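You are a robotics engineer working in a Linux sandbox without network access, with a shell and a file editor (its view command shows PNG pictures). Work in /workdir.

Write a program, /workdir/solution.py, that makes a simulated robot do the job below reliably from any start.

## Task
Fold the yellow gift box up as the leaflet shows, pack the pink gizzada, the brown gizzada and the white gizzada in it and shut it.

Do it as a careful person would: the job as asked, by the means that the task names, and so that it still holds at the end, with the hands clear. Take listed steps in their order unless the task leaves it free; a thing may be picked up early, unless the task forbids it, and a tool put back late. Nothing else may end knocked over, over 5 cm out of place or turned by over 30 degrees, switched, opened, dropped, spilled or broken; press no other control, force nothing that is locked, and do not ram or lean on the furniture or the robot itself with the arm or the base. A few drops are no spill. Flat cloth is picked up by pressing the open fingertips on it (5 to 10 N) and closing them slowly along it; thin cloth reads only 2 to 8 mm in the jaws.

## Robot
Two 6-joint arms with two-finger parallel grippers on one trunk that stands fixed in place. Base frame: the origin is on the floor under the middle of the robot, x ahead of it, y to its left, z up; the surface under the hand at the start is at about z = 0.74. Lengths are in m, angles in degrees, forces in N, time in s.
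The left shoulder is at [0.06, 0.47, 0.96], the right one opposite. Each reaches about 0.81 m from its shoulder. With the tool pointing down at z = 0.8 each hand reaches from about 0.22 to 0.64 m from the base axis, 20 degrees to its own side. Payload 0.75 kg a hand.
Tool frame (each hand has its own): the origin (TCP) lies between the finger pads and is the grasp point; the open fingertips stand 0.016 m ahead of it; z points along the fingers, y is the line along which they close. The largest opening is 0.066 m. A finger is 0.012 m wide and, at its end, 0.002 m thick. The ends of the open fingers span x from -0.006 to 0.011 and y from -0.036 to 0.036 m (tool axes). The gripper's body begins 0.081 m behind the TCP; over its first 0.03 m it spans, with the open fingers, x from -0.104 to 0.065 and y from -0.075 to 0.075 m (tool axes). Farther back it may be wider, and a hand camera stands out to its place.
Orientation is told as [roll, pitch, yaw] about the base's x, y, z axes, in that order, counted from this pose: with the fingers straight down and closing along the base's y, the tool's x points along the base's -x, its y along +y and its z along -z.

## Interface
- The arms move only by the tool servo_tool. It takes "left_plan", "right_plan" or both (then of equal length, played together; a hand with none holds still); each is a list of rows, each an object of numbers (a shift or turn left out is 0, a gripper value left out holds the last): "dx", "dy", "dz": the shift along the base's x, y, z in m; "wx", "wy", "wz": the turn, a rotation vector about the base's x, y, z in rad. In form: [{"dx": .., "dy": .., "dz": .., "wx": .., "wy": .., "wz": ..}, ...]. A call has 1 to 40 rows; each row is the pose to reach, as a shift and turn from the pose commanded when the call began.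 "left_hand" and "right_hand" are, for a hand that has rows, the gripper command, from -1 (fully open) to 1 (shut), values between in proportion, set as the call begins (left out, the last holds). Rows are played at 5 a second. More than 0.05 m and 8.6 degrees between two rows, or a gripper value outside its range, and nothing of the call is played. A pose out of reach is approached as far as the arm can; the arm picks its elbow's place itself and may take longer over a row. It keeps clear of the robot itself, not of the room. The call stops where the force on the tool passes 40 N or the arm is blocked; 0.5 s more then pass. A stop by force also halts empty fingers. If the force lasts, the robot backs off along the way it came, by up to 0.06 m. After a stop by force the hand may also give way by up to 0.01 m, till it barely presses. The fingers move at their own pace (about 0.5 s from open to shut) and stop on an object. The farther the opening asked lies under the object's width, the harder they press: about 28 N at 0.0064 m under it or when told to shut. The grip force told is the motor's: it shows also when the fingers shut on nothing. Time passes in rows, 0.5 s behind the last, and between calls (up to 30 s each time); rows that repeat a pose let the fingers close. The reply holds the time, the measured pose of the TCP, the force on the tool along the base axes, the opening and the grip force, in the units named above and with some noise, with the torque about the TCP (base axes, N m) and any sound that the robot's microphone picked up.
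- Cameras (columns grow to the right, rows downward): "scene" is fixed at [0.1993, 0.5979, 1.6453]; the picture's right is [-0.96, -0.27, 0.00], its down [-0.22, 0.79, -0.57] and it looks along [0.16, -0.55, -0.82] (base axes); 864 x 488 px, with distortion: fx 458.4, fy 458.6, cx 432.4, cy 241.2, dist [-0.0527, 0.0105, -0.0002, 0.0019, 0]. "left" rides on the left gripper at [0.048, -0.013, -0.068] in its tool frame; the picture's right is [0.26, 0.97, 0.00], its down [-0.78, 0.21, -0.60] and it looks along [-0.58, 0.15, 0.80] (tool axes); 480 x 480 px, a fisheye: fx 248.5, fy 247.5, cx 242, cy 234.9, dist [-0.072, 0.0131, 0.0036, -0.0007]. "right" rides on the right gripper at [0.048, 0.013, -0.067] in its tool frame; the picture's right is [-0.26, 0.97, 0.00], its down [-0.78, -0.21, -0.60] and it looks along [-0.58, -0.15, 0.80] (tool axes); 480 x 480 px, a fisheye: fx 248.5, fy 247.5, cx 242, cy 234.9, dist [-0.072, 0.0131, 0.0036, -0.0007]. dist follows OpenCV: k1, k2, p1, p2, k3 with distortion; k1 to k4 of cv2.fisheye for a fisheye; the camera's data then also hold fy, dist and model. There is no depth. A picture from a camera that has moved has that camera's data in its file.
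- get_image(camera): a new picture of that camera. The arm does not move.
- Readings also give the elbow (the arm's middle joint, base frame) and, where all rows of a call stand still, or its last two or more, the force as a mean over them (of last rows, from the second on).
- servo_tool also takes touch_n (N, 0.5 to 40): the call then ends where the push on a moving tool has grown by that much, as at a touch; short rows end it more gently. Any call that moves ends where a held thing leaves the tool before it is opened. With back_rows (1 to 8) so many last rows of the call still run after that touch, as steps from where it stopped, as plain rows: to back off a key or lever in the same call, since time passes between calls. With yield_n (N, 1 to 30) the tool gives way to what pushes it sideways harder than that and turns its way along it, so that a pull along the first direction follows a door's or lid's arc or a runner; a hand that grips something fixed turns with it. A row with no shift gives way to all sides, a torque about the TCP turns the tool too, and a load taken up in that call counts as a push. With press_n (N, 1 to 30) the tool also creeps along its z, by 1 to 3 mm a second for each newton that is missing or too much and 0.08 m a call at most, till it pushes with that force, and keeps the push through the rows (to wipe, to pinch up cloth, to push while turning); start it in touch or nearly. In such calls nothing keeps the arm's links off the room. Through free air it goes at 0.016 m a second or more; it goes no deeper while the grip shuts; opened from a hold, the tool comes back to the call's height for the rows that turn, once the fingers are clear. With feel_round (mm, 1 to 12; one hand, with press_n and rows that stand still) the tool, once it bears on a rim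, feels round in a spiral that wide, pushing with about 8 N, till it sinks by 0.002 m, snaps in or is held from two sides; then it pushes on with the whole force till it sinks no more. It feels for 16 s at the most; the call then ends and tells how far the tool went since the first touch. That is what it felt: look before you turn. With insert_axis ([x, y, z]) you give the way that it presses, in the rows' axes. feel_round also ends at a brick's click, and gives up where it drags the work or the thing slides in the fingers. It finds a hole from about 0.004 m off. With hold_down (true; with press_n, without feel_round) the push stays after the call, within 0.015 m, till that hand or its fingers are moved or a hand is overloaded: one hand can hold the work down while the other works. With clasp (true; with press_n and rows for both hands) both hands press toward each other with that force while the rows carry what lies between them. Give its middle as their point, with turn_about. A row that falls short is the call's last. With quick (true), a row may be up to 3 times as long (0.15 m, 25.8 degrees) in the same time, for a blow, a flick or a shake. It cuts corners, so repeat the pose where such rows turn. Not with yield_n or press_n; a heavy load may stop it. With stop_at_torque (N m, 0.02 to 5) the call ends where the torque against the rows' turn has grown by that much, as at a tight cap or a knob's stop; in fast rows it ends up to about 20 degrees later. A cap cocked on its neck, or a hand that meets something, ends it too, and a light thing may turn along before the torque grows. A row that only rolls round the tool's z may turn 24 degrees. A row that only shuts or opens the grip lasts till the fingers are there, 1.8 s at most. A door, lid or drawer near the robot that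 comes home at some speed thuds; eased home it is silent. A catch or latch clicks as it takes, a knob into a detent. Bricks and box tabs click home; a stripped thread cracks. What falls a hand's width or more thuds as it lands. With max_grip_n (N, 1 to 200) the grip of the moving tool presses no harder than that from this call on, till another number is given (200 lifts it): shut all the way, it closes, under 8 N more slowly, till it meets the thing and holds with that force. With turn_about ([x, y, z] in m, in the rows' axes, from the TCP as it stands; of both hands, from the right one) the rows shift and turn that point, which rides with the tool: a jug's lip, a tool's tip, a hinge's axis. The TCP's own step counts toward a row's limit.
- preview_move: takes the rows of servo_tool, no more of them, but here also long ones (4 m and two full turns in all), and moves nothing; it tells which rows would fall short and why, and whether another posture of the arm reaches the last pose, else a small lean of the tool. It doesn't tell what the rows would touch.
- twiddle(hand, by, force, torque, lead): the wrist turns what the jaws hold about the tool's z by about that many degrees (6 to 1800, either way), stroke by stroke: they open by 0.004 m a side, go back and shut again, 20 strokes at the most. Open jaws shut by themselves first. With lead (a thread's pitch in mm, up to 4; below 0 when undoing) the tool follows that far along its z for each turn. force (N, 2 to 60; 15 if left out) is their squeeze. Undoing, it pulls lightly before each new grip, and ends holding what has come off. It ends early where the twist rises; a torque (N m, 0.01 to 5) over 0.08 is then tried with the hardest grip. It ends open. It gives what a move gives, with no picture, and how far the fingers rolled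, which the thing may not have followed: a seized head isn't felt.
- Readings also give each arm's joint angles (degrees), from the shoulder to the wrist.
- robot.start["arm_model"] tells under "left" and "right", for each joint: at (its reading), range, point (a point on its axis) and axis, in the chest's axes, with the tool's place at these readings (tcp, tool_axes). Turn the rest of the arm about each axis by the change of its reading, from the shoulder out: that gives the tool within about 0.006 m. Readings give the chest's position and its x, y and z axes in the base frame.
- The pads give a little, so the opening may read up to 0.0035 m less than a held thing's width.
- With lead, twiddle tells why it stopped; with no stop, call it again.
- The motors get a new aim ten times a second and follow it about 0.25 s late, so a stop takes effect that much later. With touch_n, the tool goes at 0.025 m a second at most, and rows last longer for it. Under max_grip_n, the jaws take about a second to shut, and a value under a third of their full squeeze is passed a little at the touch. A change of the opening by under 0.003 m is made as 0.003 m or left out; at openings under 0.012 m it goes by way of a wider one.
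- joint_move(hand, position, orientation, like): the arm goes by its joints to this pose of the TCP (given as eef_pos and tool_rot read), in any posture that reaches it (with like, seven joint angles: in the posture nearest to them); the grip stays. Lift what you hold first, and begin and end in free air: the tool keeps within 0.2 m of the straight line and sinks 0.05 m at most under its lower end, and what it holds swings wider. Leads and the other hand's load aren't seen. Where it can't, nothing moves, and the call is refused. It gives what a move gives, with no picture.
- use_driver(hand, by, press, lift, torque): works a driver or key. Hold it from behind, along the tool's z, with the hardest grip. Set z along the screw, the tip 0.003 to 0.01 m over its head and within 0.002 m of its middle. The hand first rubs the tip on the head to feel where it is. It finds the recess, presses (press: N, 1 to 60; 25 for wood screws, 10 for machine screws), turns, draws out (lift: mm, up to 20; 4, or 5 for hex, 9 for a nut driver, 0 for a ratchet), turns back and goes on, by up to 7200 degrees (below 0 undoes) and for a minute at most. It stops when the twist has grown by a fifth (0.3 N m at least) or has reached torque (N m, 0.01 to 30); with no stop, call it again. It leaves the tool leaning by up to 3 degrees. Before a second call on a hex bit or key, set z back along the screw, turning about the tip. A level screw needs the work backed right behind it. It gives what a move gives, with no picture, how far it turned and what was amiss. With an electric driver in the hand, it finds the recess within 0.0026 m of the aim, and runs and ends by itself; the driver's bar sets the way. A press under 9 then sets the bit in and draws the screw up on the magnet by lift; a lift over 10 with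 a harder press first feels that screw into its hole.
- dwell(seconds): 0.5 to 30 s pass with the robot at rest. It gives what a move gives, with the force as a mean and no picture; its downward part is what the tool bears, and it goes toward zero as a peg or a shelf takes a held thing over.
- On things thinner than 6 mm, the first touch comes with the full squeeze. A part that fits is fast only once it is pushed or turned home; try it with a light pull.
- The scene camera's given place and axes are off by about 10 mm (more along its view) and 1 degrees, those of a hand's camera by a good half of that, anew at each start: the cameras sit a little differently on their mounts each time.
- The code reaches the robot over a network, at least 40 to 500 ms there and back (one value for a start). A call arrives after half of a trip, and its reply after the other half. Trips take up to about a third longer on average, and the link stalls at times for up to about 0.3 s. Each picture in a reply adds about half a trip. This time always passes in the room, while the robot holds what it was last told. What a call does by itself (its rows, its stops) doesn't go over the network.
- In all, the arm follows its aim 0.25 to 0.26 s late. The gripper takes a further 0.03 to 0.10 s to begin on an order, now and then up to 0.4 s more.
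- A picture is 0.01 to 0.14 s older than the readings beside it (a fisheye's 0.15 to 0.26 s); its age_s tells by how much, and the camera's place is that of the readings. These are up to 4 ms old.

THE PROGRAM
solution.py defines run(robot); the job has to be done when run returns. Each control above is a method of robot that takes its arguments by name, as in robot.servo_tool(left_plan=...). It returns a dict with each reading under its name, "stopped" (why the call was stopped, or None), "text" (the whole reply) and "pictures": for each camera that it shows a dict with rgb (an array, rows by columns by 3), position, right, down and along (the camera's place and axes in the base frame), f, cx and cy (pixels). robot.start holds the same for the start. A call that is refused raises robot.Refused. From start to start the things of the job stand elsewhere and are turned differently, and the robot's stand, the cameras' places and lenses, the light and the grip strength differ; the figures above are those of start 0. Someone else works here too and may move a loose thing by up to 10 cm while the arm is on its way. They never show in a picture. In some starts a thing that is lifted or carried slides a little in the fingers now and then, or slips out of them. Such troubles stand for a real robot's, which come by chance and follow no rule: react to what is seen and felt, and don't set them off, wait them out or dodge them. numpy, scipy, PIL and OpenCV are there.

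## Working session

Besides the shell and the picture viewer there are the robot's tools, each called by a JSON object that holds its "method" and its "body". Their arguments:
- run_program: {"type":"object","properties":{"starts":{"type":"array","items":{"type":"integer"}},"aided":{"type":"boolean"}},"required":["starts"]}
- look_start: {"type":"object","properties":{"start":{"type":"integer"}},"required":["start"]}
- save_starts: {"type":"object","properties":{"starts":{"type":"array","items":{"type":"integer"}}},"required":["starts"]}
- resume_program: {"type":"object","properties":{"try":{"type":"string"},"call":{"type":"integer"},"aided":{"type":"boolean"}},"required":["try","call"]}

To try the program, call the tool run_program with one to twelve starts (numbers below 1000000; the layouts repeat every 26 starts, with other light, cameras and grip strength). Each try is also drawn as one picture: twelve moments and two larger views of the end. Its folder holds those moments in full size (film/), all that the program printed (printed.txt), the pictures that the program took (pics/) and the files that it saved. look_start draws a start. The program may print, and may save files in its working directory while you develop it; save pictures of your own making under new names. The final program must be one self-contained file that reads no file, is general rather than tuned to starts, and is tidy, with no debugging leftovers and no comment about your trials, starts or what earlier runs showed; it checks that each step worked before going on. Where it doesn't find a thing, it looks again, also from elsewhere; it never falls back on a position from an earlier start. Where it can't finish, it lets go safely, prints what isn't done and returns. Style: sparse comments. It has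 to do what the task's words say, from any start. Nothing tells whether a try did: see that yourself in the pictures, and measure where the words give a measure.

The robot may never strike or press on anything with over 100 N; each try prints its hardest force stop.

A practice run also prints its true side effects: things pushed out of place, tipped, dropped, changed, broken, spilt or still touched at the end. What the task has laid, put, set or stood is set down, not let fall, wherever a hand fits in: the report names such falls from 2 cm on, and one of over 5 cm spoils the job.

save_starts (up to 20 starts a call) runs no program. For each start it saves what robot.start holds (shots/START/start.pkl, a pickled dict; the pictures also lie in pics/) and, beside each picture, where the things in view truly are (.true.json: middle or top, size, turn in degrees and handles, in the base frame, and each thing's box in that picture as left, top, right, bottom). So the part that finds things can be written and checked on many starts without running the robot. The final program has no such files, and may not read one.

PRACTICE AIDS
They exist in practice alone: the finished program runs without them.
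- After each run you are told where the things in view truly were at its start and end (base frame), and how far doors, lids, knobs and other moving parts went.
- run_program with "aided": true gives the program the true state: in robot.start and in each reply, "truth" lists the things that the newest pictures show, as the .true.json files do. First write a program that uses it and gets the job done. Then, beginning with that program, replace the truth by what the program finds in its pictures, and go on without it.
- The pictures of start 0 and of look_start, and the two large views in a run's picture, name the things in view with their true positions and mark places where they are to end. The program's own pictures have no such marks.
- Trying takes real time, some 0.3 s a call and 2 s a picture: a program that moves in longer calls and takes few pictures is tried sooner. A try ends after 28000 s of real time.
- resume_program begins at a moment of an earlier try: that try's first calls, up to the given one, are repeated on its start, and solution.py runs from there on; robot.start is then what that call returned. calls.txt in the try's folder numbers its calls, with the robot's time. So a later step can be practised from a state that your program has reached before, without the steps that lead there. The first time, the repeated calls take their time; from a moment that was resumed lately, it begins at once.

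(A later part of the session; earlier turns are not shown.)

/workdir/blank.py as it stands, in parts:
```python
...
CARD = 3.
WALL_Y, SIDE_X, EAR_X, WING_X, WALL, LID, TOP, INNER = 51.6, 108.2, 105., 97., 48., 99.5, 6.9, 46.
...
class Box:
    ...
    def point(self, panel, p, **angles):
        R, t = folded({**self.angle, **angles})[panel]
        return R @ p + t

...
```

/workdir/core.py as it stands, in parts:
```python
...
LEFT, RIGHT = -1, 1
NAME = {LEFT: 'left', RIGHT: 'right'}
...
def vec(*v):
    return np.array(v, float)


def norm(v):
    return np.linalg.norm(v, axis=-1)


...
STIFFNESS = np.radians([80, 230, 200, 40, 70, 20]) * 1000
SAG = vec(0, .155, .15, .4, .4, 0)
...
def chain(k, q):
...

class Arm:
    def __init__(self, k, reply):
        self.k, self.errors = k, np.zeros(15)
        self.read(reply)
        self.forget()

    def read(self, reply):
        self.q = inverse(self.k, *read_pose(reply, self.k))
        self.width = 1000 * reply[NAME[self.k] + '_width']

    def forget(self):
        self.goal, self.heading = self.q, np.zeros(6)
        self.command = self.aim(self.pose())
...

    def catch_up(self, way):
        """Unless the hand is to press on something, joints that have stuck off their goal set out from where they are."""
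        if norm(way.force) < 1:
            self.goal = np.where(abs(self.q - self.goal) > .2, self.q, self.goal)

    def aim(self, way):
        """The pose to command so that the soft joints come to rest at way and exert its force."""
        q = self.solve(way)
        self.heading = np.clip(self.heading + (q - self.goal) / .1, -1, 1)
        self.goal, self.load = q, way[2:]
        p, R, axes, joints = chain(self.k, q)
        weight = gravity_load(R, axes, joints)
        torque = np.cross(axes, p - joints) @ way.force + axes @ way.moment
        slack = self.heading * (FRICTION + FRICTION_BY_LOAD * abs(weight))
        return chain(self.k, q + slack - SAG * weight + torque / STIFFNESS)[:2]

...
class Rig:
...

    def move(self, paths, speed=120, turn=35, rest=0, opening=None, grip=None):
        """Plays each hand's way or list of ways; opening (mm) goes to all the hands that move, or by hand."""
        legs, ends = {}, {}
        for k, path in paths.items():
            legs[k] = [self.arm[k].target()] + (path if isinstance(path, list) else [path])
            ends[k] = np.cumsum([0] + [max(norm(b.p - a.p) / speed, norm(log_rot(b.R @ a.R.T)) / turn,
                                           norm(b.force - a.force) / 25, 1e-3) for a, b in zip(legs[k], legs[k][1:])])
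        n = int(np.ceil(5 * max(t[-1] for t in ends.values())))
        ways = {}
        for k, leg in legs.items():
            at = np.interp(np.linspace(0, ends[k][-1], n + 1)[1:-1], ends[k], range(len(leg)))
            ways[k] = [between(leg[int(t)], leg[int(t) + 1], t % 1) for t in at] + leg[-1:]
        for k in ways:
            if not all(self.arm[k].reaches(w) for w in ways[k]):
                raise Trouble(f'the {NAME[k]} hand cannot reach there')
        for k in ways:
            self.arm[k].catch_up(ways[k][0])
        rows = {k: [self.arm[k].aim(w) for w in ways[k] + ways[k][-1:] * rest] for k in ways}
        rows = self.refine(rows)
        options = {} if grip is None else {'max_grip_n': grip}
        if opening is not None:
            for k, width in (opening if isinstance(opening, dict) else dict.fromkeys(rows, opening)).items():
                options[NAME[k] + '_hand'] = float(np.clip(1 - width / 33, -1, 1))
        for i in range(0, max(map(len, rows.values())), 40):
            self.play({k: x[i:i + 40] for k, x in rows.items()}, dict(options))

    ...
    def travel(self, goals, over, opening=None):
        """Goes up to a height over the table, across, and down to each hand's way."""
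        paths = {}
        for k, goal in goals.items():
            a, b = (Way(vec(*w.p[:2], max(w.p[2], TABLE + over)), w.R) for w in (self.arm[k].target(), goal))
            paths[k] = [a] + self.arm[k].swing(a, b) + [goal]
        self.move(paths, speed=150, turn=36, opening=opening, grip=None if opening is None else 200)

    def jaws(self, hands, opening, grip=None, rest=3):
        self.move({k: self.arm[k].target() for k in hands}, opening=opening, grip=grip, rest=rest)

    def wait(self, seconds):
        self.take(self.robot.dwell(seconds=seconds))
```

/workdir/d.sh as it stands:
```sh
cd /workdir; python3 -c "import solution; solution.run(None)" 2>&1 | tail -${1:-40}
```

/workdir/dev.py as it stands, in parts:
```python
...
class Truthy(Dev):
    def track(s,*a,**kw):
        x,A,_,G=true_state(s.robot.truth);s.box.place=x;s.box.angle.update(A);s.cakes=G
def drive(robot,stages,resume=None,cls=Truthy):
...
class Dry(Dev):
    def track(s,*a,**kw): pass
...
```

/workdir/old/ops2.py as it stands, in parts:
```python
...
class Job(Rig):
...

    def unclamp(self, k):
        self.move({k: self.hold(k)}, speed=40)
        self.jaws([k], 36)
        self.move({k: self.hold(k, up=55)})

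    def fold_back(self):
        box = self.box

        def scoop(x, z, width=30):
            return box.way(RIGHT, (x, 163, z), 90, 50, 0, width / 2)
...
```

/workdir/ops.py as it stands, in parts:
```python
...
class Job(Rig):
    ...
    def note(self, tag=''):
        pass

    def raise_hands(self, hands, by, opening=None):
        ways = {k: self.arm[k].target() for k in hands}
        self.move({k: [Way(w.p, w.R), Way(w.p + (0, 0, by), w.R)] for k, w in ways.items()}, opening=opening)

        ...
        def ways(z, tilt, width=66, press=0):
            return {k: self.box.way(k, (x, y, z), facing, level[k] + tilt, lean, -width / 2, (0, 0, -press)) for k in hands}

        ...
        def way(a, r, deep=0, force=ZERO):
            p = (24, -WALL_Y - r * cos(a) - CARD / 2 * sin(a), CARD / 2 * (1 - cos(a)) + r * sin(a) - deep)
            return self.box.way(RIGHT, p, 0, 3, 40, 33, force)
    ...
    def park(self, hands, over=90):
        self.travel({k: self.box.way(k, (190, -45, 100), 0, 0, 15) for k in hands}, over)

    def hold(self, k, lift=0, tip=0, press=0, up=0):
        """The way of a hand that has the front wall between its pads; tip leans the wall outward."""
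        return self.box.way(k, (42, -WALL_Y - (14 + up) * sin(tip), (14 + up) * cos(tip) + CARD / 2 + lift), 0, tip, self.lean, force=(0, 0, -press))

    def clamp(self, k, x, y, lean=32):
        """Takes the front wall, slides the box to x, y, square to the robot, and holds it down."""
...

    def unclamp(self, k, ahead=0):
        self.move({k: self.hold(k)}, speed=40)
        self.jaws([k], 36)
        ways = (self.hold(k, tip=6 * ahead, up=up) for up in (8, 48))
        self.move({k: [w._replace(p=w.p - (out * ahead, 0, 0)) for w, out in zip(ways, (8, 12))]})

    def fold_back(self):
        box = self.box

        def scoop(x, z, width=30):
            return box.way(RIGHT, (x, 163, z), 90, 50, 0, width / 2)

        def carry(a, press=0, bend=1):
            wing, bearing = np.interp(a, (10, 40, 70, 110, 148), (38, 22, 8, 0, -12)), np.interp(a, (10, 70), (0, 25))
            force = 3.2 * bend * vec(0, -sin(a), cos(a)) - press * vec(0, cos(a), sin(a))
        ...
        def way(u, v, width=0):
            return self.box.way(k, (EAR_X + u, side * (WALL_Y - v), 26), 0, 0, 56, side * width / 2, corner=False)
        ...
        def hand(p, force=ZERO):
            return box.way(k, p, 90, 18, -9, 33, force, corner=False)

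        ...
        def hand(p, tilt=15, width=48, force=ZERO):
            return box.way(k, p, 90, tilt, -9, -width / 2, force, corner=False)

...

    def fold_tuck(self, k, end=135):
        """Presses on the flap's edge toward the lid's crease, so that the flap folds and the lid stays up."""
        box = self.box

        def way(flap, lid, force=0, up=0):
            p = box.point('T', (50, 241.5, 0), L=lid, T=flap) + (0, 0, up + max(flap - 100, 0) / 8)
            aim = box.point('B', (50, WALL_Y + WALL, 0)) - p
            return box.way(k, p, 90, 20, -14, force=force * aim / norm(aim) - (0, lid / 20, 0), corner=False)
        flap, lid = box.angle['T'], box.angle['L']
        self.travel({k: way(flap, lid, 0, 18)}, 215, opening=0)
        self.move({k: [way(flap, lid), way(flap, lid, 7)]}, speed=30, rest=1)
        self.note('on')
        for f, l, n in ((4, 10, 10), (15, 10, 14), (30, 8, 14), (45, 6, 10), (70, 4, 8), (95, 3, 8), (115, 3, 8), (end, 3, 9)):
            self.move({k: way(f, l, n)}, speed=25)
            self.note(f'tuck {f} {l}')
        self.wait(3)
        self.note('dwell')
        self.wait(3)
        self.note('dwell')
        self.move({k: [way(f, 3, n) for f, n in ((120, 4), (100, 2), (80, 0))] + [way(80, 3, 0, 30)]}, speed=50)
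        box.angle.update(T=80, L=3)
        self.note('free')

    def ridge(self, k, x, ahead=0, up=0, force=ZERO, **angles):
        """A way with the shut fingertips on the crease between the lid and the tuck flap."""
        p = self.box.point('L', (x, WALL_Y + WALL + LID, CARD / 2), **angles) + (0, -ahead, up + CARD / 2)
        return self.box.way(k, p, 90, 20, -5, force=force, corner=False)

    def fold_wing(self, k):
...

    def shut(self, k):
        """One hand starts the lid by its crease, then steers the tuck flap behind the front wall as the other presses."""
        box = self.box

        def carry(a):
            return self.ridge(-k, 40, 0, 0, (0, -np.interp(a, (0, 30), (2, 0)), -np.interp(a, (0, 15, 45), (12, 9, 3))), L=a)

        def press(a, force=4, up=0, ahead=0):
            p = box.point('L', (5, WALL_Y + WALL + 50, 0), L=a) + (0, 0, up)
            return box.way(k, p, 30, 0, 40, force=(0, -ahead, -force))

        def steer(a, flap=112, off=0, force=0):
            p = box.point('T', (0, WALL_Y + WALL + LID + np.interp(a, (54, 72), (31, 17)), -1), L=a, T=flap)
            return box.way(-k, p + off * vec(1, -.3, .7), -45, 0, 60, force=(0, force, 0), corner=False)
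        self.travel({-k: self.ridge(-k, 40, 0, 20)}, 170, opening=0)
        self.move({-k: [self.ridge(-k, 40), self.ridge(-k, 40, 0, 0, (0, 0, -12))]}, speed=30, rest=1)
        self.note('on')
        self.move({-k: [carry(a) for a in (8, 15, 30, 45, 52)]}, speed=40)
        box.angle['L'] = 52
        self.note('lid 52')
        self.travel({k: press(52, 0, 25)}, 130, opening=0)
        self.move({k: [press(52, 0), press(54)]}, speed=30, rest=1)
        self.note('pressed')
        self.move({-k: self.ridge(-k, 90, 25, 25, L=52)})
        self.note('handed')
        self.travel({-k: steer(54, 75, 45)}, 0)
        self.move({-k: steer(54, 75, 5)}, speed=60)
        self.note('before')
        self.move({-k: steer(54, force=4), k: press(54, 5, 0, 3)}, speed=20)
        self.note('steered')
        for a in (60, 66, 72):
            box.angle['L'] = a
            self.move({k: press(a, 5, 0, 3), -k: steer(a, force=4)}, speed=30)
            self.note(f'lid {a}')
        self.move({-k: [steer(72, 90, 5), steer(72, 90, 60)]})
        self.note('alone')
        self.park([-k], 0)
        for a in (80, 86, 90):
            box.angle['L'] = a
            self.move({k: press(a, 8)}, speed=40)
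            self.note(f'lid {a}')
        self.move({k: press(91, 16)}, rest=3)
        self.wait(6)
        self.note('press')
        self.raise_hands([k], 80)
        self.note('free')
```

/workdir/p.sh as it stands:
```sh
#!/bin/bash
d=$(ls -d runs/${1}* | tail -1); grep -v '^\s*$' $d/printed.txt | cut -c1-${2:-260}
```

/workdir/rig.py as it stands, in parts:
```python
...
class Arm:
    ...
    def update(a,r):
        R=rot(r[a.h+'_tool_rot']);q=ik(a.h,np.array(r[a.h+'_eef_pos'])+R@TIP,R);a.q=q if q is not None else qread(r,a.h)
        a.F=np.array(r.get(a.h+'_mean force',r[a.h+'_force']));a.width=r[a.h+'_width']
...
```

```bash
cd /workdir && python3 - <<'E'
s=open('core.py').read()
s=s.replace("""class Arm:
    def __init__(self, k, reply):
""","""class Arm:
    droop = trim = np.zeros(6)

    def __init__(self, k, reply):
""")
s=s.replace("return chain(self.k, q + slack - SAG * weight + torque / STIFFNESS)[:2]","return chain(self.k, q + slack + self.droop + self.trim - SAG * weight + torque / STIFFNESS)[:2]")
s=s.replace("""    def move(self, paths, speed=120, turn=35, rest=0, opening=None, grip=None):
        \"\"\"Plays each hand's way or list of ways; opening (mm) goes to all the hands that move, or by hand.\"\"\"
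""","""    def move(self, paths, speed=120, turn=35, rest=0, opening=None, grip=None, firm=()):
        \"\"\"Plays each hand's way or list of ways; opening (mm) goes to all the hands that move, or by hand.

        The hands in firm make up for what they fell short by in their last move.\"\"\"
""")
s=s.replace("""        for k in ways:
            self.arm[k].catch_up(ways[k][0])
""","""        for k in ways:
            self.arm[k].prepare(ways[k][0], k in firm)
""")
s=s.replace('''    def catch_up(self, way):
        """Unless the hand is to press on something, joints that have stuck off their goal set out from where they are."""
        if norm(way.force) < 1:
''','''    def prepare(self, way, firm):
        """Unless the hand is to press on something, joints that have stuck off their goal set out from where they are."""
        self.trim = np.clip(self.trim + .7 * (self.goal - self.q), -2, 2) * firm
        if norm(way.force) < 1 and not firm:
''')
s=s.replace("""        self.move(paths, speed=150, turn=36, opening=opening, grip=None if opening is None else 200)
""","""        self.move(paths, speed=150, turn=36, opening=opening, grip=None if opening is None else 200)
        for arm in map(self.arm.get, goals):
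            arm.droop = arm.droop + .3 * np.clip(arm.goal - arm.q, -.5, .5) * (SAG > 0)
""")
open('core.py','w').write(s)
s=open('ops.py').read()
i=s.index("    def shut(self, k):")
s=s[:i]+'''    def shut(self, k):
        """One hand starts the lid by its crease, then steers the tuck flap behind the front wall as the other presses."""
        box = self.box

        def carry(a):
            return self.ridge(-k, 40, 0, 0, (0, -np.interp(a, (0, 30), (2, 0)), -np.interp(a, (0, 15, 45), (12, 9, 3))), L=a)

        def press(a, force=3, up=0):
            p = box.point('L', (5, WALL_Y + WALL + 60, 0), L=a) + (0, 0, up)
            return box.way(k, p, 30, 0, 40, force=force * vec(0, -.5, -1))

        def steer(a, flap, force=0, off=0):
            p = box.point('T', (0, WALL_Y + WALL + LID + np.interp(a, (58, 70), (31, 20)), -1), L=a, T=flap)
            return box.way(-k, p + off * vec(1, -.2, .7), -65, 10, 56, force=(0, force, 0), corner=False)
        self.travel({-k: self.ridge(-k, 40, 0, 20)}, 170, opening=0)
        self.move({-k: [self.ridge(-k, 40), self.ridge(-k, 40, 0, 0, (0, 0, -12))]}, speed=30, rest=1)
        self.note('on')
        self.move({-k: [carry(a) for a in (8, 15, 30, 46)]}, speed=40)
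        box.angle['L'] = 46
        self.note('lid 46')
        self.travel({k: press(46, 0, 25)}, 130, opening=0)
        self.move({k: [press(46, 0), press(48, 2.5)]}, speed=30, rest=1)
        self.note('pressed')
        self.move({-k: self.ridge(-k, 90, 25, 30, L=46)})
        self.note('handed')
        self.travel({-k: steer(48, 68, 0, 40)}, 0)
        self.move({-k: steer(48, 68)}, speed=60)
        self.note('before')
        for a, flap, force in ((48, 95, 2), (50, 110, 3.5), (55, 111, 3.5), (60, 111, 3.5), (65, 110, 4), (70, 109, 5), (73, 108, 5)):
            box.angle['L'] = a
            self.move({k: press(a), -k: steer(a, flap, force)}, speed=25, firm=NAME)
            self.note(f'lid {a}')
        self.move({-k: [steer(73, 85), steer(73, 85, 0, 60)]})
        self.note('alone')
        self.park([-k], 0)
        for a, force in ((80, 6), (86, 8), (91, 10), (91, 16)):
            box.angle['L'] = a
            self.move({k: press(a, force)}, speed=30, rest=1)
            self.note(f'lid {a}')
        self.wait(6)
        self.note('press')
        self.move({k: [press(90, 0), press(90, 0, 20)]}, speed=30)
        self.note('lifted')
        self.raise_hands([k], 60)
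        self.note('free')
'''
s=s.replace("""        for f, l, n in ((4, 10, 10), (15, 10, 14), (30, 8, 14), (45, 6, 10), (70, 4, 8), (95, 3, 8), (115, 3, 8), (end, 3, 9)):
            self.move({k: way(f, l, n)}, speed=25)
""","""        for f, l, n in ((5, 17, 10), (20, 18, 13), (35, 15, 13), (50, 12, 10), (70, 8, 8), (95, 5, 6), (115, 3, 6), (end, 3, 6), (end, 3, 6)):
            box.angle.update(T=f, L=l)
            self.move({k: way(f, l, n)}, speed=25, firm=[k] * (f > 120))
""")
s=s.replace("""        self.wait(3)
        self.note('dwell')
        self.wait(3)
        self.note('dwell')
""","""        self.wait(5)
        self.note('dwell')
""").replace("def fold_tuck(self, k, end=135)","def fold_tuck(self, k, end=138)")
open('ops.py','w').write(s)
E
cat > solution.py <<'E'
import sys; sys.path.insert(0,'/workdir')
from dev import *
def run(robot): drive(robot,['j.clamp(LEFT,398,-5),j.track()','j.fold_tuck(RIGHT),j.unclamp(LEFT,1),j.park([LEFT]),j.track()','j.fold_wing(LEFT),j.park([RIGHT],175),j.track()','j.park([LEFT],0),j.fold_wing(RIGHT),j.track()','j.park([RIGHT],0),j.shut(RIGHT),j.park([RIGHT]),j.wait(5),j.note(),j.wait(25),j.note()'],resume=('047_start22',175))
E
./d.sh 30
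```

```text
== dry j.clamp(LEFT,398,-5),j.track() 179
   ~ 180 L.f+/F=-2 L.f-/F=-1
   ~ 182 L.rail/L=1 L.rail/lw=5 L.rail/T=5
   ~ 183 L.rail/L=1 L.rail/lw=4 L.rail/T=5
   ~ 184 L.rail/L=4 L.rail/T=6 L.rail/lw=7
   ~ 185 L.rail/L=8 L.rail/T=8
   ~ 187 L.rail/T=3
   ~ 188 L.rail/T=-5
   ~ 189 L.rail/T=-4
   ~ 194 L.rail/T=5
== dry j.fold_tuck(RIGHT),j.unclamp(LEFT,1),j.park([LEFT]),j.track() 195
   ~ 198 R.f+/T=-2 R.f-/T=-1 R.f+/L=-1 R.f-/L=0
== dry j.fold_wing(LEFT),j.park([RIGHT],175),j.track() 209
   ~ 213 L.f-/T=-2 L.f+/T=-2 L.f-/L=-1 L.f+/L=0
== dry j.park([LEFT],0),j.fold_wing(RIGHT),j.track() 223
   ~ 228 L.f-/L=-1 L.f-/T=-0 L.f+/T=-0 L.f+/L=0
   ~ 229 L.rail/R.d405=2
   ~ 231 R.f+/L=-3 R.f-/L=-2
   ~ 240 L.body/stand=5
   ~ 241 R.f+/L=-0 R.f-/L=-0
== dry j.park([RIGHT],0),j.shut(RIGHT),j.park([RIGHT]),j.wait(5),j.note(),j.wait(25),j.note() 248
```

```bash
cd /workdir && python3 - <<'E'
s=open('ops.py').read()
s=s.replace("""        flap, lid = box.angle['T'], box.angle['L']
        self.travel({k: way(flap, lid, 0, 18)}, 215, opening=0)
""","""        flap, lid = box.angle['T'], box.angle['L']
        self.move({-k: self.hold(-k)})
        self.jaws([-k], 16, rest=1)
        self.move({-k: self.hook(-k)})
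        self.travel({k: way(flap, lid, 0, 18)}, 215, opening=0)
""")
s=s.replace("""        box.angle.update(T=80, L=3)
""","""        box.angle.update(T=80, L=3)
        self.move({-k: self.hook(-k, 45)}, opening=30)
""")
s=s.replace("""    def unclamp(self, k, ahead=0):
        self.move({k: self.hold(k)}, speed=40)
        self.jaws([k], 36)
        ways = (self.hold(k, tip=6 * ahead, up=up) for up in (8, 48))
        self.move({k: [w._replace(p=w.p - (out * ahead, 0, 0)) for w, out in zip(ways, (8, 12))]})
""","""    def unclamp(self, k):
        self.move({k: self.hold(k)}, speed=40)
        self.jaws([k], 36)
        self.move({k: self.hold(k, up=55)})

    def hook(self, k, up=0):
        \"\"\"The way of a hand that leans back with the front wall loosely between its fingers.\"\"\"
        return self.box.way(k, (42, -WALL_Y + 4 - up / 4, 22 + up), 0, 14, self.lean)
""")
open('ops.py','w').write(s)
E
sed -i "s/j.unclamp(LEFT,1),//" solution.py
./d.sh 30
```

```text
Traceback (most recent call last):
  File "<string>", line 1, in <module>
    import solution; solution.run(None)
                     ~~~~~~~~~~~~^^^^^^
  File "/workdir/solution.py", line 3, in run
    def run(robot): drive(robot,['j.clamp(LEFT,398,-5),j.track()','j.fold_tuck(RIGHT),j.park([LEFT]),j.track()','j.fold_wing(LEFT),j.park([RIGHT],175),j.track()','j.park([LEFT],0),j.fold_wing(RIGHT),j.track()','j.park([RIGHT],0),j.shut(RIGHT),j.park([RIGHT]),j.wait(5),j.note(),j.wait(25),j.note()'],resume=('047_start22',175))
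                    ~~~~~^^^^^^^^^^^^^^^^^^^^^^^^^^^^^^^^^^^^^^^^^^^^^^^^^^^^^^^^^^^^^^^^^^^^^^^^^^^^^^^^^^^^^^^^^^^^^^^^^^^^^^^^^^^^^^^^^^^^^^^^^^^^^^^^^^^^^^^^^^^^^^^^^^^^^^^^^^^^^^^^^^^^^^^^^^^^^^^^^^^^^^^^^^^^^^^^^^^^^^^^^^^^^^^^^^^^^^^^^^^^^^^^^^^^^^^^^^^^^^^^^^^^^^^^^^^^^^^^^^^^^^^^^^^^^^^^^^^^^^^^^^^^^^^^^^^^^^^^^^^^^^
  File "/workdir/dev.py", line 95, in drive
    if robot is None: return dry(stages,resume)
                             ~~~^^^^^^^^^^^^^^^
  File "/workdir/dev.py", line 131, in dry
    eval(st,dict(globals(),j=job)) if isinstance(st,str) else st(job)
    ~~~~^^^^^^^^^^^^^^^^^^^^^^^^^^
  File "<string>", line 1, in <module>
    import solution; solution.run(None)
    ^^^^^^^^^^^^^^^^^^
  File "/workdir/ops.py", line 281, in fold_tuck
    self.move({-k: self.hook(-k)})
    ~~~~~~~~~^^^^^^^^^^^^^^^^^^^^^
  File "/workdir/dev.py", line 82, in move
    try: super().move(*a,**kw)
         ~~~~~~~~~~~~^^^^^^^^^
  File "/workdir/core.py", line 223, in move
    raise Trouble(f'the {NAME[k]} hand cannot reach there')
core.Trouble: the left hand cannot reach there
== dry j.clamp(LEFT,398,-5),j.track() 179
    q left [ 54.  33. 109.  63.   6. -97.]
```

```bash
cd /workdir && python3 - <<'E'
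s=open('ops.py').read()
s=s.replace("""        self.move({-k: self.hold(-k)})
        self.jaws([-k], 16, rest=1)
        self.move({-k: self.hook(-k)})
        self.travel({k: way(flap, lid, 0, 18)}, 215, opening=0)
""","""        self.travel({-k: steady(75)}, 70, opening=40)
        self.move({-k: steady(28)}, speed=60)
        self.jaws([-k], 0, grip=20, rest=4)
        self.move({-k: steady(28, 9)})
        self.note('steadied')
        self.travel({k: way(flap, lid, 0, 18)}, 215, opening=0)
""")
s=s.replace("""        self.move({-k: self.hook(-k, 45)}, opening=30)
""","""        self.move({-k: steady(28)})
        self.jaws([-k], 40)
        self.move({-k: steady(75)})
""")
s=s.replace("""        flap, lid = box.angle['T'], box.angle['L']
""","""
        def steady(z, force=0):
            return box.way(-k, (105, -22, z), 90, 0, -16, force=(0, 0, -force), corner=False)
        flap, lid = box.angle['T'], box.angle['L']
""")
s=s.replace("p = box.point('T', (50, 241.5, 0), L=lid","p = box.point('T', (30, 241.5, 0), L=lid").replace("aim = box.point('B', (50, WALL_Y","aim = box.point('B', (30, WALL_Y")
i=s.index("    def hook(");j=s.index("    def fold_back")
s=s[:i]+s[j:]
open('ops.py','w').write(s)
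E
sed -i "s/j.clamp(LEFT,398,-5),/j.clamp(LEFT,398,-5),j.unclamp(LEFT),/" solution.py
./d.sh 30
```

```text
== dry j.clamp(LEFT,398,-5),j.unclamp(LEFT),j.track() 182
   ~ 187 L.f-/lo=-5 L.f-/lt=-5 L.f+/li=-5 L.f+/lt=-5 L.f-/lfe=-2 L.f+/lfe=-1 L.f-/li=2 L.f+/lo=2 L.f+/F=3 L.f-/F=3
   ~ 190 L.cam/L=7 L.cam/lw=8
== dry j.fold_tuck(RIGHT),j.park([LEFT]),j.track() 202
   ~ 205 R.f+/T=-2 R.f-/T=-1 R.f+/L=-1 R.f-/L=0
== dry j.fold_wing(LEFT),j.park([RIGHT],175),j.track() 216
   ~ 220 L.f-/T=-2 L.f+/T=-2 L.f-/L=-1 L.f+/L=0
== dry j.park([LEFT],0),j.fold_wing(RIGHT),j.track() 230
   ~ 235 L.f-/L=-1 L.f-/T=-0 L.f+/T=-0 L.f+/L=0
   ~ 236 L.rail/R.d405=2
   ~ 238 R.f+/L=-3 R.f-/L=-2
   ~ 247 L.body/stand=5
   ~ 248 R.f+/L=-0 R.f-/L=-0
== dry j.park([RIGHT],0),j.shut(RIGHT),j.park([RIGHT]),j.wait(5),j.note(),j.wait(25),j.note() 255
```

```bash
cd /workdir && sed -i "s/self.ridge(-k, 40/self.ridge(-k, 55/g; s/self.ridge(-k, 90, 25, 30/self.ridge(-k, 100, 25, 30/" ops.py && ./d.sh 6
```

```text
== dry j.park([LEFT],0),j.fold_wing(RIGHT),j.track() 230
   ~ 235 L.f-/T=-1 L.f-/L=-1 L.f+/L=-0 L.f+/T=0
   ~ 238 R.f+/L=-3 R.f-/L=-2
   ~ 247 L.body/stand=5
   ~ 248 R.f+/L=-0 R.f-/L=-0
== dry j.park([RIGHT],0),j.shut(RIGHT),j.park([RIGHT]),j.wait(5),j.note(),j.wait(25),j.note() 255
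```

{"method": "resume_program", "body": {"try": "runs/047_start22", "call": 175, "aided": true}}

```text
start 22: the program ran to its end; ended at 392 s after 20 calls; force stops 1, the hardest at 40 N; side effects: gift box left side is still touched; gift box left inner is still touched; picture: runs/056_start22/film.png
truly, at the start (base frame, m): yellow gift box middle [0.337, -0.035, 0.741], turned -88.0 degrees; pink gizzada middle [0.285, 0.345, 0.749], turned -114.0 degrees; yellow gift box inside top [0.341, -0.035, 0.743], turned -88.0 degrees; brown gizzada middle [0.434, 0.212, 0.749], turned -131.0 degrees; white gizzada middle [0.42, -0.29, 0.749], turned 139.0 degrees; yellow gift box right outer wall middle [0.341, -0.167, 0.741], turned to -0.0 degrees (shut 90.0, open 0.0); yellow gift box right front ear middle [0.267, -0.165, 0.741], turned to -0.0 degrees (shut 90.0, open 0.0); yellow gift box right wall top middle [0.342, -0.195, 0.741], turned to 0.0 degrees (shut 90.0, open 0.0); yellow gift box left inner wall middle [0.33, 0.151, 0.741], turned to 0.0 degrees (shut 90.0, open 0.0); yellow gift box right inner wall middle [0.343, -0.221, 0.741], turned to 0.0 degrees (shut 90.0, open 0.0); yellow gift box left wall top middle [0.331, 0.125, 0.741], turned to 0.0 degrees (shut 90.0, open 0.0); yellow gift box right back ear middle [0.415, -0.159, 0.741], turned to 0.0 degrees (shut 90.0, open 0.0); yellow gift box front wall middle [0.261, -0.038, 0.741], turned to 0.0 degrees (shut 90.0, open 0.0); yellow gift box left back ear middle [0.406, 0.095, 0.741], turned to 0.0 degrees (shut 90.0, open 0.0); yellow gift box left outer wall middle [0.332, 0.098, 0.741], turned to -0.0 degrees (shut 90.0, open 0.0); yellow gift box back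 wall middle [0.412, -0.032, 0.741], turned to -0.0 degrees (shut 90.0, open 0.0)
truly, at the end (base frame, m): yellow gift box middle [0.396, -0.005, 0.742], turned -91.0 degrees; pink gizzada middle [0.285, 0.345, 0.749], turned -114.0 degrees; yellow gift box inside top [0.4, -0.005, 0.743], turned -91.0 degrees; brown gizzada middle [0.452, 0.222, 0.749], turned -113.0 degrees; white gizzada middle [0.42, -0.29, 0.749], turned 139.0 degrees; yellow gift box left front ear middle [0.368, 0.1, 0.764], turned to 89.5 degrees (shut 90.0, open 0.0); yellow gift box left wall top middle [0.397, 0.1, 0.79], turned to 81.1 degrees (shut 90.0, open 0.0); yellow gift box left inner wall middle [0.397, 0.097, 0.767], turned to 99.4 degrees (shut 90.0, open 0.0); yellow gift box left outer wall middle [0.397, 0.103, 0.766], turned to 89.9 degrees (shut 90.0, open 0.0); yellow gift box tuck flap middle [0.437, -0.006, 0.909], turned to 1.0 degrees (shut 90.0, open 0.0); yellow gift box left lid wing middle [0.444, 0.108, 0.84], turned to 1.0 degrees (shut 90.0, open 0.0); yellow gift box front wall middle [0.345, -0.005, 0.765], turned to 90.1 degrees (shut 90.0, open 0.0); yellow gift box lid middle [0.444, -0.006, 0.839], turned to 6.3 degrees (shut 90.0, open 0.0); yellow gift box back wall middle [0.448, -0.006, 0.766], turned to 89.1 degrees (shut 90.0, open 0.0); yellow gift box right lid wing middle [0.442, -0.12, 0.84], turned to 2.3 degrees (shut 90.0, open 0.0); yellow gift box right wall top middle [0.395, -0.111, 0.79], turned to 82.8 degrees (shut 90.0, open 0.0)
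truly, parts that move: yellow gift box right outer wall turns from 90 (shut) to 0 (open) degrees: -0 at the start, -0 to 89.5 on the way, 89.4 at the end; yellow gift box right front ear turns from 90 (shut) to 0 (open) degrees: -0 at the start, -0 to -0 on the way, -0 at the end; yellow gift box right wall top turns from 90 (shut) to 0 (open) degrees: 0 at the start, 0 to 82.8 on the way, 82.8 at the end; yellow gift box left inner wall turns from 90 (shut) to 0 (open) degrees: 0 at the start, 0 to 99.6 on the way, 99.4 at the end; yellow gift box right inner wall turns from 90 (shut) to 0 (open) degrees: 0 at the start, 0 to 96.3 on the way, 96.3 at the end; yellow gift box left wall top turns from 90 (shut) to 0 (open) degrees: 0 at the start, 0 to 81.1 on the way, 81.1 at the end; yellow gift box right back ear turns from 90 (shut) to 0 (open) degrees: 0 at the start, 0 to 0 on the way, 0 at the end; yellow gift box front wall turns from 90 (shut) to 0 (open) degrees: 0 at the start, 0 to 90.2 on the way, 90.1 at the end
```

```bash
cd /workdir && ./p.sh 056 | grep -v "~"
```

```text
178 clamped | l [-37 -50  18] e[ 0  1 -1] w2 g32 | r [188 -19  98] e[ 1  2 -3] w44 g0 | box d[0.6 1.6] -0.3 B=90 F=90 lfe=89 li=99 lo=90 lt=80 ri=96 ro=89 rt=83 rw=2
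179 placed | l [-37 -55  17] e[ 0 -3 -2] w2 g32 | box d[ 1.3 -3. ] -0.6 
== done j.clamp(LEFT,398,-5),j.unclamp(LEFT),j.track() call 182 t 368.9
186 steadied | l [-106  -22   26] e[-1  0 -2] w8 g22 | box d[-1.7 -0.5] -0.1 
188 on | r [ 29  55 192] e[-1  0  0] w0 g26 | box d[-1.8 -0.6] -0.1 
189 tuck 5 17 | r [ 29  10 185] e[-1  0  0] w0 g25 | box d[-1.8 -0.5] -0.1 B=92 L=14 T=4
190 tuck 20 18 | r [ 29  -1 182] e[-1  2  3] w0 g25 | box d[-1.8 -0.5] -0.1 L=19
191 tuck 35 15 | r [ 28  -1 182] e[-2  3  7] w0 g26 | box d[-1.8 -0.5] -0.1 
192 tuck 50 12 | r [ 28   2 182] e[-2  6 14] w0 g26 | box d[-1.8 -0.5] -0.1 T=6
193 tuck 70 8 | r [ 28   8 184] e[-2 10 25] w0 g26 | box d[-1.8 -0.5] -0.1 B=89
194 tuck 95 5 | r [ 29  20 187] e[-1 18 44] w0 g26 | box d[-1.8 -0.4] -0.2 L=15
  !! stopped in row 3 (right hand): the force on the tool passed its limit at 40 N (the readings are from after the stop); the commanded pose is now the measured one []
    q right [  53.   29.   85.   -4.   44. -128.]
^^^^^^^^^^^^^^^^^^^^^^^^
  File "/workdir/dev.py", line 82, in move
    try: super().move(*a,**kw)
  File "/workdir/core.py", line 233, in move
    self.play({k: x[i:i + 40] for k, x in rows.items()}, dict(options))
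  File "/workdir/dev.py", line 72, in play
    s.send(rows,options)
  File "/workdir/dev.py", line 73, in send
    def send(s,rows,options): Job.play(s,rows,options)
  File "/workdir/core.py", line 253, in play
    raise (Slipped if 'left the tool' in why else Trouble)(f'a move was cut short ({why})')
core.Trouble: a move was cut short (stopped in row 3 (right hand): the force on the tool passed its limit at 40 N (the readings are from after the stop); the commanded pose is now the measured one)
195 exc | l [-105  -22   26] e[0 0 0] w8 g22 | r [ 25  25 189] e[0 0 0] w0 g0 | box d[-0.9  0.1] -0.0 L=6 T=1
```

```bash
cd /workdir && python3 - <<'E'
s=open('ops.py').read()
i=s.index("    def fold_tuck(");j=s.index("    def ridge(")
s=s[:i]+'''    def fold_tuck(self, k, end=138):
        """One hand holds the lid by its side, the other rolls the flap over by its edge."""
        box = self.box

        def way(flap, force=0, up=0):
            p = box.point('T', (30, 241.5, 0), T=flap) + (0, 0, up + max(flap - 100, 0) / 8)
            ahead = np.interp(flap, (0, 30, 60, 100, 135), (.1, .35, .15, 0, -.35))
            return box.way(k, p, 90, 20, -10, force=force * vec(0, -ahead, -1), corner=False)

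        def steady(x, force=ZERO):
            p = box.point('L', (x, WALL_Y + WALL + 60 + (x - 80) * .27, CARD / 2))
            return box.way(-k, p, 0, 0, 75, force=force, corner=False)
        flap = box.angle['T']
        self.travel({-k: steady(165)}, 0, opening=44)
        self.move({-k: steady(80)}, speed=80)
        self.jaws([-k], 0, grip=200, rest=4)
        self.note('steadied')
        self.travel({k: way(flap, 0, 18)}, 215, opening=0)
        self.move({k: [way(flap), way(flap, 7)]}, speed=30, rest=1)
        self.note('on')
        for a in (15, 30, 50, 70, 95, 115, end, end):
            box.angle['T'] = a
            self.move({k: way(a, 7 if a < 60 else 6), -k: steady(80, vec(0, np.interp(a, (0, 30, 100, 135), (1, 4, 3, 0)), -3))},
                      speed=25, firm=NAME if a > 120 else ())
            self.note(f'tuck {a}')
        self.wait(5)
        self.note('dwell')
        self.move({k: [way(a, force) for a, force in ((120, 4), (100, 2), (80, 0))] + [way(80, 0, 30)], -k: steady(80)}, speed=50)
        box.angle['T'] = 80
        self.jaws([-k], 30)
        self.move({-k: steady(170)}, speed=80)
        self.note('free')

'''+s[j:]
open('ops.py','w').write(s)
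E
cat > solution.py <<'E'
import sys; sys.path.insert(0,'/workdir')
from dev import *
def run(robot): drive(robot,['j.fold_tuck(RIGHT),j.track()','j.fold_wing(LEFT),j.park([RIGHT],175),j.track()','j.park([LEFT],0),j.fold_wing(RIGHT),j.track()','j.park([RIGHT],0),j.shut(RIGHT),j.park([RIGHT]),j.wait(5),j.note(),j.wait(25),j.note()'],resume=('056_start22',182))
E
./d.sh 30
```

```text
   ~ 183 L.f+/lw=-8 L.rail/T=1
   ~ 186 L.f-/lw=-2 L.f+/L=-2 L.f+/lw=-2 L.f-/L=-2
== dry j.fold_tuck(RIGHT),j.track() 198
   ~ 201 R.f+/T=-2 R.f-/T=-1 R.f+/L=-1 R.f-/L=0
== dry j.fold_wing(LEFT),j.park([RIGHT],175),j.track() 212
   ~ 216 L.f-/T=-2 L.f+/T=-2 L.f-/L=-1 L.f+/L=0
== dry j.park([LEFT],0),j.fold_wing(RIGHT),j.track() 226
   ~ 231 L.f-/T=-1 L.f-/L=-1 L.f+/L=-0 L.f+/T=0
   ~ 234 R.f+/L=-3 R.f-/L=-2
   ~ 243 L.body/stand=3
   ~ 244 R.f+/L=-0 R.f-/L=-0
== dry j.park([RIGHT],0),j.shut(RIGHT),j.park([RIGHT]),j.wait(5),j.note(),j.wait(25),j.note() 251
```

```bash
cd /workdir && sed -i "s/\['j.fold_tuck/['j.park([LEFT]),j.fold_tuck/" solution.py && ./d.sh 30 | head -3
```

```text
   ~ 187 L.f-/lw=-2 L.f+/L=-2 L.f+/lw=-2 L.f-/L=-2
== dry j.park([LEFT]),j.fold_tuck(RIGHT),j.track() 199
   ~ 202 R.f+/T=-2 R.f-/T=-1 R.f+/L=-1 R.f-/L=0
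```

{"method": "resume_program", "body": {"try": "runs/056_start22", "call": 182, "aided": true}}

```text
start 22: the program ran to its end; ended at 439 s after 36 calls; force stops 0; side effects: gift box flap is still touched; picture: runs/057_start22/film.png
truly, at the start (base frame, m): yellow gift box middle [0.337, -0.035, 0.741], turned -88.0 degrees; pink gizzada middle [0.285, 0.345, 0.749], turned -114.0 degrees; yellow gift box inside top [0.341, -0.035, 0.743], turned -88.0 degrees; brown gizzada middle [0.434, 0.212, 0.749], turned -131.0 degrees; white gizzada middle [0.42, -0.29, 0.749], turned 139.0 degrees; yellow gift box right outer wall middle [0.341, -0.167, 0.741], turned to -0.0 degrees (shut 90.0, open 0.0); yellow gift box right front ear middle [0.267, -0.165, 0.741], turned to -0.0 degrees (shut 90.0, open 0.0); yellow gift box right wall top middle [0.342, -0.195, 0.741], turned to 0.0 degrees (shut 90.0, open 0.0); yellow gift box left inner wall middle [0.33, 0.151, 0.741], turned to 0.0 degrees (shut 90.0, open 0.0); yellow gift box right inner wall middle [0.343, -0.221, 0.741], turned to 0.0 degrees (shut 90.0, open 0.0); yellow gift box left wall top middle [0.331, 0.125, 0.741], turned to 0.0 degrees (shut 90.0, open 0.0); yellow gift box right back ear middle [0.415, -0.159, 0.741], turned to 0.0 degrees (shut 90.0, open 0.0); yellow gift box front wall middle [0.261, -0.038, 0.741], turned to 0.0 degrees (shut 90.0, open 0.0); yellow gift box left back ear middle [0.406, 0.095, 0.741], turned to 0.0 degrees (shut 90.0, open 0.0); yellow gift box left outer wall middle [0.332, 0.098, 0.741], turned to -0.0 degrees (shut 90.0, open 0.0); yellow gift box back wall middle [0.412, -0.032, 0.741], turned to -0.0 degrees (shut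 90.0, open 0.0)
truly, at the end (base frame, m): yellow gift box middle [0.407, -0.05, 0.747], turned -51.0 degrees; pink gizzada middle [0.285, 0.345, 0.749], turned -114.0 degrees; yellow gift box inside top [0.41, -0.048, 0.748], turned -51.0 degrees; brown gizzada middle [0.452, 0.222, 0.749], turned -113.0 degrees; white gizzada middle [0.42, -0.29, 0.749], turned 139.0 degrees; yellow gift box lid middle [0.455, -0.011, 0.839], turned to -1.0 degrees (shut 90.0, open 0.0); yellow gift box tuck flap middle [0.462, -0.006, 0.909], turned to -0.8 degrees (shut 90.0, open 0.0); yellow gift box back wall middle [0.449, -0.016, 0.766], turned to 90.3 degrees (shut 90.0, open 0.0); yellow gift box right lid wing middle [0.527, -0.1, 0.84], turned to 2.3 degrees (shut 90.0, open 0.0); yellow gift box right wall top middle [0.478, -0.129, 0.795], turned to 82.8 degrees (shut 90.0, open 0.0); yellow gift box left lid wing middle [0.382, 0.077, 0.84], turned to 1.4 degrees (shut 90.0, open 0.0); yellow gift box front wall middle [0.369, -0.081, 0.776], turned to 90.1 degrees (shut 90.0, open 0.0); yellow gift box right inner wall middle [0.474, -0.127, 0.772], turned to 96.3 degrees (shut 90.0, open 0.0); yellow gift box left wall top middle [0.344, 0.034, 0.795], turned to 80.1 degrees (shut 90.0, open 0.0); yellow gift box right front ear middle [0.453, -0.149, 0.772], turned to 89.5 degrees (shut 90.0, open 0.0); yellow gift box right outer wall middle [0.478, -0.133, 0.771], turned to 89.4 degrees (shut 90.0, open 0.0)
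truly, parts that move: yellow gift box right outer wall turns from 90 (shut) to 0 (open) degrees: -0 at the start, -0 to 89.5 on the way, 89.4 at the end; yellow gift box right front ear turns from 90 (shut) to 0 (open) degrees: -0 at the start, -0 to 89.5 on the way, 89.5 at the end; yellow gift box right wall top turns from 90 (shut) to 0 (open) degrees: 0 at the start, 0 to 82.8 on the way, 82.8 at the end; yellow gift box left inner wall turns from 90 (shut) to 0 (open) degrees: 0 at the start, 0 to 98.9 on the way, 98.9 at the end; yellow gift box right inner wall turns from 90 (shut) to 0 (open) degrees: 0 at the start, 0 to 96.3 on the way, 96.3 at the end; yellow gift box left wall top turns from 90 (shut) to 0 (open) degrees: 0 at the start, 0 to 80.1 on the way, 80.1 at the end; yellow gift box right back ear turns from 90 (shut) to 0 (open) degrees: 0 at the start, 0 to 0 on the way, 0 at the end; yellow gift box front wall turns from 90 (shut) to 0 (open) degrees: 0 at the start, 0 to 90.2 on the way, 90.1 at the end
```

```bash
cd /workdir && ./p.sh 057 | grep -v "~"
```

```text
186 steadied | l [-80  54 109] e[0 2 0] w2 g33 | r [188 -43  99] e[ 1  2 -3] w44 g0 | box d[0.2 2.2] -0.0 B=90 F=91 lfe=89 li=99 lo=90 lt=80 ro=89 rt=83 rw=2
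188 on | r [ 29  55 191] e[-1  1  0] w0 g26 | box d[0.2 2.9] -0.0 
189 tuck 15 | l [-80  55 109] e[0 2 0] w2 g33 | r [ 30  45 191] e[0 2 0] w0 g26 | box d[0.2 3.5] -0.2 L=2 T=9
190 tuck 30 | r [ 28  25 183] e[-2 -8 -4] w0 g26 | box d[0.9 5.5] 0.6 tilt 2 T=-1
191 tuck 50 | r [ 30  13 164] e[  0  -8 -13] w0 g26 | box d[1.1 6.1] 1.0 tilt 2 
192 tuck 70 | r [ 32   8 151] e[  2  -5 -15] w0 g26 | box d[1.2 6.6] 1.0 tilt 2 
193 tuck 95 | r [ 33   6 133] e[  3  -4 -14] w0 g26 | box d[1.3 6.8] 1.2 tilt 2 
194 tuck 115 | r [ 36  14 121] e[  6   0 -14] w0 g26 | box d[1.2 6.8] 1.1 tilt 2 ri=96
195 tuck 138 | r [ 33  26 120] e[ 3  3 -3] w0 g26 | box d[0.7 6. ] 0.5 F=89
196 tuck 138 | box d[0.3 3.2] 0.5 F=91
197 dwell | box d[-0.   2.6] 0.3 B=91
200 free | l [-172   53  131] e[-2  0 -3] w30 g0 | r [ 30  12 187] e[ 0  0 -1] w0 g26 | box d[0.6 3.2] 0.5 
== done j.park([LEFT]),j.fold_tuck(RIGHT),j.track() call 200 t 404.4
202 pinned | r [-20  38 111] e[ 10  -8 -40] w0 g26 | box d[ 0.1 -0.1] -0.0 tilt 4 L=0
204 behind | l [-125   63   95] e[-2  0 -3] w0 g26 | box d[2.4 0.7] 1.7 tilt 4 
205 sweep | l [-119   60   95] e[ 2 -4 -2] w50 g0 | box d[17.9 -8.4] 13.2 tilt 9 lw=2
206 sweep | l [-111   48   95] e[ 3 -6 -2] w50 g0 | box d[26.8  3.9] 21.6 tilt 7 
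207 sweep | l [-100   44   96] e[ 2 -4 -1] w50 g0 | box d[31.8 13. ] 27.1 tilt 6 
208 sweep | l [-88  49  98] e[1 1 1] w50 g0 | box d[33.8 13.6] 28.6 tilt 6 
209 sweep | l [-80  55  98] e[-1  4  1] w50 g0 | box d[33.9 13.6] 28.6 tilt 6 
210 pinched | l [-78  48  94] e[-3  0 -3] w3 g0 | box d[33.9 13.6] 28.6 tilt 6 
211 dwell | l [-77  48  95] e[-2  0 -2] w0 g26 | box d[33.9 13.6] 28.6 tilt 6 
212 open | l [-77  34  94] e[-2  1 -3] w65 g0 | box d[47.4  6. ] 40.0 tilt 12 
214 free | l [-179   33   95] e[-2  0 -2] w65 g0 | r [-30  47 174] e[ 0  1 -2] w0 g26 | box d[43.5  8. ] 39.5 tilt 10 
== done j.fold_wing(LEFT),j.park([RIGHT],175),j.track() call 215 t 429.4
218 pinned | l [ 11  49 105] e[-19   0 -45] w0 g26 | r [  75 -129   98] e[ 0  0 -3] w0 g26 | box d[0.1 0.3] 0.0 tilt 6 
    q right [ 39.  16. 111.  12.  47. -65.]
    q right [ 35.  21. 104.  17.  53. -71.]
    q right [ 32.  26.  97.  22.  59. -76.]
    q right [ 28.  32.  89.  27.  66. -82.]
    q right [ 26.  38.  80.  32.  73. -86.]
    q right [ 23.  45.  70.  36.  80. -91.]
    q right [ 21.  53.  58.  41.  87. -94.]
    q right [ 20.  63.  41.  45.  96. -94.]
    q right [ 18.  80.  11.  52. 108. -89.]
    q right [ 18.  81.  11.  57. 110. -96.]
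    q right [  17.   83.   11.   61.  113. -103.]
    q right [  17.   83.   11.   61.  113. -103.]
   eval(st,dict(globals(),j=job)) if isinstance(st,str) else st(job)
  File "<string>", line 1, in <module>
  File "/workdir/ops.py", line 314, in fold_wing
    self.travel({k: way(80, -28)}, 0, opening=0)
  File "/workdir/dev.py", line 77, in travel
    try: super().travel(*a,**kw)
  File "/workdir/core.py", line 261, in travel
    self.move(paths, speed=150, turn=36, opening=opening, grip=None if opening is None else 200)
  File "/workdir/dev.py", line 82, in move
    try: super().move(*a,**kw)
  File "/workdir/core.py", line 223, in move
    raise Trouble(f'the {NAME[k]} hand cannot reach there')
core.Trouble: the right hand cannot reach there
218 exc | box d[0.1 0.3] 0.0 tilt 6 
```

```bash
cd /workdir && python3 - <<'E'
s=open('ops.py').read()
s=s.replace("""            p = box.point('T', (30, 241.5, 0), T=flap) + (0, 0, up + max(flap - 100, 0) / 8)
            ahead = np.interp(flap, (0, 30, 60, 100, 135), (.1, .35, .15, 0, -.35))
            return box.way(k, p, 90, 20, -10, force=force * vec(0, -ahead, -1), corner=False)
""","""            p = box.point('T', (30, np.interp(flap, (45, 95), (241.5, 237)), 0), T=flap) + (0, 0, up + max(flap - 90, 0) / 10)
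            slant = np.interp(flap, (0, 10, 30, 80, 140), (0, 7, 2, -5, -42))
            return box.way(k, p, 90, 20, 0, force=force * vec(0, -sin(slant), -cos(slant)), corner=False)
""")
s=s.replace("way(flap, 7)]","way(flap, 12)]")
s=s.replace("""        for a in (15, 30, 50, 70, 95, 115, end, end):
            box.angle['T'] = a
            self.move({k: way(a, 7 if a < 60 else 6), -k: steady(80, vec(0, np.interp(a, (0, 30, 100, 135), (1, 4, 3, 0)), -3))},
                      speed=25, firm=NAME if a > 120 else ())
""","""        for a in (8, 16, 30, 50, 70, 95, 115, end, end):
            box.angle['T'] = a
            back = np.interp(a, (8, 30, 90, 135), (4, 3.5, 3, -3))
            self.move({k: way(a, np.interp(a, (16, 30, 60), (13, 9, 6.5))), -k: steady(80, vec(0, back, -3))},
                      speed=25, firm=NAME if a > 120 else ())
""")
open('ops.py','w').write(s)
E
cat > solution.py <<'E'
import sys; sys.path.insert(0,'/workdir')
from dev import *
def run(robot): drive(robot,['j.park([LEFT]),j.fold_tuck(RIGHT),j.track(),need(j.box.angle["T"]>60)','j.fold_wing(LEFT),j.park([RIGHT],175),j.track()','j.park([LEFT],0),j.fold_wing(RIGHT),j.track()','j.park([RIGHT],0),j.shut(RIGHT),j.park([RIGHT]),j.wait(5),j.note(),j.wait(25),j.note()'],resume=('056_start22',182))
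E
cat >> dev.py <<'E'
def need(ok): assert ok
E
./d.sh 3
```

```text
   ~ 245 L.body/stand=3
   ~ 246 R.f+/L=-0 R.f-/L=-0
== dry j.park([RIGHT],0),j.shut(RIGHT),j.park([RIGHT]),j.wait(5),j.note(),j.wait(25),j.note() 253
```

{"method": "resume_program", "body": {"try": "runs/056_start22", "call": 182, "aided": true}}

```text
start 22: the program ran to its end; ended at 542 s after 77 calls; force stops 0; side effects: none; picture: runs/058_start22/film.png
truly, at the start (base frame, m): yellow gift box middle [0.337, -0.035, 0.741], turned -88.0 degrees; pink gizzada middle [0.285, 0.345, 0.749], turned -114.0 degrees; yellow gift box inside top [0.341, -0.035, 0.743], turned -88.0 degrees; brown gizzada middle [0.434, 0.212, 0.749], turned -131.0 degrees; white gizzada middle [0.42, -0.29, 0.749], turned 139.0 degrees; yellow gift box right outer wall middle [0.341, -0.167, 0.741], turned to -0.0 degrees (shut 90.0, open 0.0); yellow gift box right front ear middle [0.267, -0.165, 0.741], turned to -0.0 degrees (shut 90.0, open 0.0); yellow gift box right wall top middle [0.342, -0.195, 0.741], turned to 0.0 degrees (shut 90.0, open 0.0); yellow gift box left inner wall middle [0.33, 0.151, 0.741], turned to 0.0 degrees (shut 90.0, open 0.0); yellow gift box right inner wall middle [0.343, -0.221, 0.741], turned to 0.0 degrees (shut 90.0, open 0.0); yellow gift box left wall top middle [0.331, 0.125, 0.741], turned to 0.0 degrees (shut 90.0, open 0.0); yellow gift box right back ear middle [0.415, -0.159, 0.741], turned to 0.0 degrees (shut 90.0, open 0.0); yellow gift box front wall middle [0.261, -0.038, 0.741], turned to 0.0 degrees (shut 90.0, open 0.0); yellow gift box left back ear middle [0.406, 0.095, 0.741], turned to 0.0 degrees (shut 90.0, open 0.0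); yellow gift box left outer wall middle [0.332, 0.098, 0.741], turned to -0.0 degrees (shut 90.0, open 0.0); yellow gift box back wall middle [0.412, -0.032, 0.741], turned to -0.0 degrees (shut 90.0, open 0.0)
truly, at the end (base frame, m): yellow gift box middle [0.391, -0.006, 0.741], turned -94.0 degrees; pink gizzada middle [0.285, 0.345, 0.749], turned -114.0 degrees; brown gizzada middle [0.452, 0.222, 0.749], turned -113.0 degrees; white gizzada middle [0.42, -0.29, 0.749], turned 139.0 degrees; yellow gift box left wall top middle [0.398, 0.099, 0.79], turned to 80.1 degrees (shut 90.0, open 0.0); yellow gift box right wall top middle [0.384, -0.111, 0.79], turned to 82.8 degrees (shut 90.0, open 0.0); yellow gift box left front ear middle [0.368, 0.101, 0.765], turned to 89.4 degrees (shut 90.0, open 0.0); yellow gift box left outer wall middle [0.398, 0.102, 0.766], turned to 89.5 degrees (shut 90.0, open 0.0); yellow gift box right outer wall middle [0.384, -0.114, 0.766], turned to 89.4 degrees (shut 90.0, open 0.0); yellow gift box left inner wall middle [0.397, 0.095, 0.767], turned to 98.9 degrees (shut 90.0, open 0.0); yellow gift box right inner wall middle [0.384, -0.107, 0.767], turned to 96.2 degrees (shut 90.0, open 0.0); yellow gift box right lid wing middle [0.384, -0.101, 0.77], turned to 97.0 degrees (shut 90.0, open 0.0); yellow gift box lid middle [0.391, -0.006, 0.787], turned to 91.1 degrees (shut 90.0, open 0.0); yellow gift box front wall middle [0.339, -0.003, 0.765], turned to 89.0 degrees (shut 90.0, open 0.0); yellow gift box tuck flap middle [0.342, -0.003, 0.764], turned to 88.4 degrees (shut 90.0, open 0.0); yellow gift box back wall middle [0.441, -0.009, 0.766], turned to 91.5 degrees (shut 90.0, open 0.0)
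truly, parts that move: yellow gift box right outer wall turns from 90 (shut) to 0 (open) degrees: -0 at the start, -0 to 89.5 on the way, 89.4 at the end; yellow gift box right front ear turns from 90 (shut) to 0 (open) degrees: -0 at the start, -0 to -0 on the way, -0 at the end; yellow gift box right wall top turns from 90 (shut) to 0 (open) degrees: 0 at the start, 0 to 82.8 on the way, 82.8 at the end; yellow gift box left inner wall turns from 90 (shut) to 0 (open) degrees: 0 at the start, 0 to 98.9 on the way, 98.9 at the end; yellow gift box right inner wall turns from 90 (shut) to 0 (open) degrees: 0 at the start, 0 to 96.3 on the way, 96.2 at the end; yellow gift box left wall top turns from 90 (shut) to 0 (open) degrees: 0 at the start, 0 to 80.1 on the way, 80.1 at the end; yellow gift box right back ear turns from 90 (shut) to 0 (open) degrees: 0 at the start, 0 to 0 on the way, 0 at the end; yellow gift box front wall turns from 90 (shut) to 0 (open) degrees: 0 at the start, 0 to 90.1 on the way, 89 at the end
```

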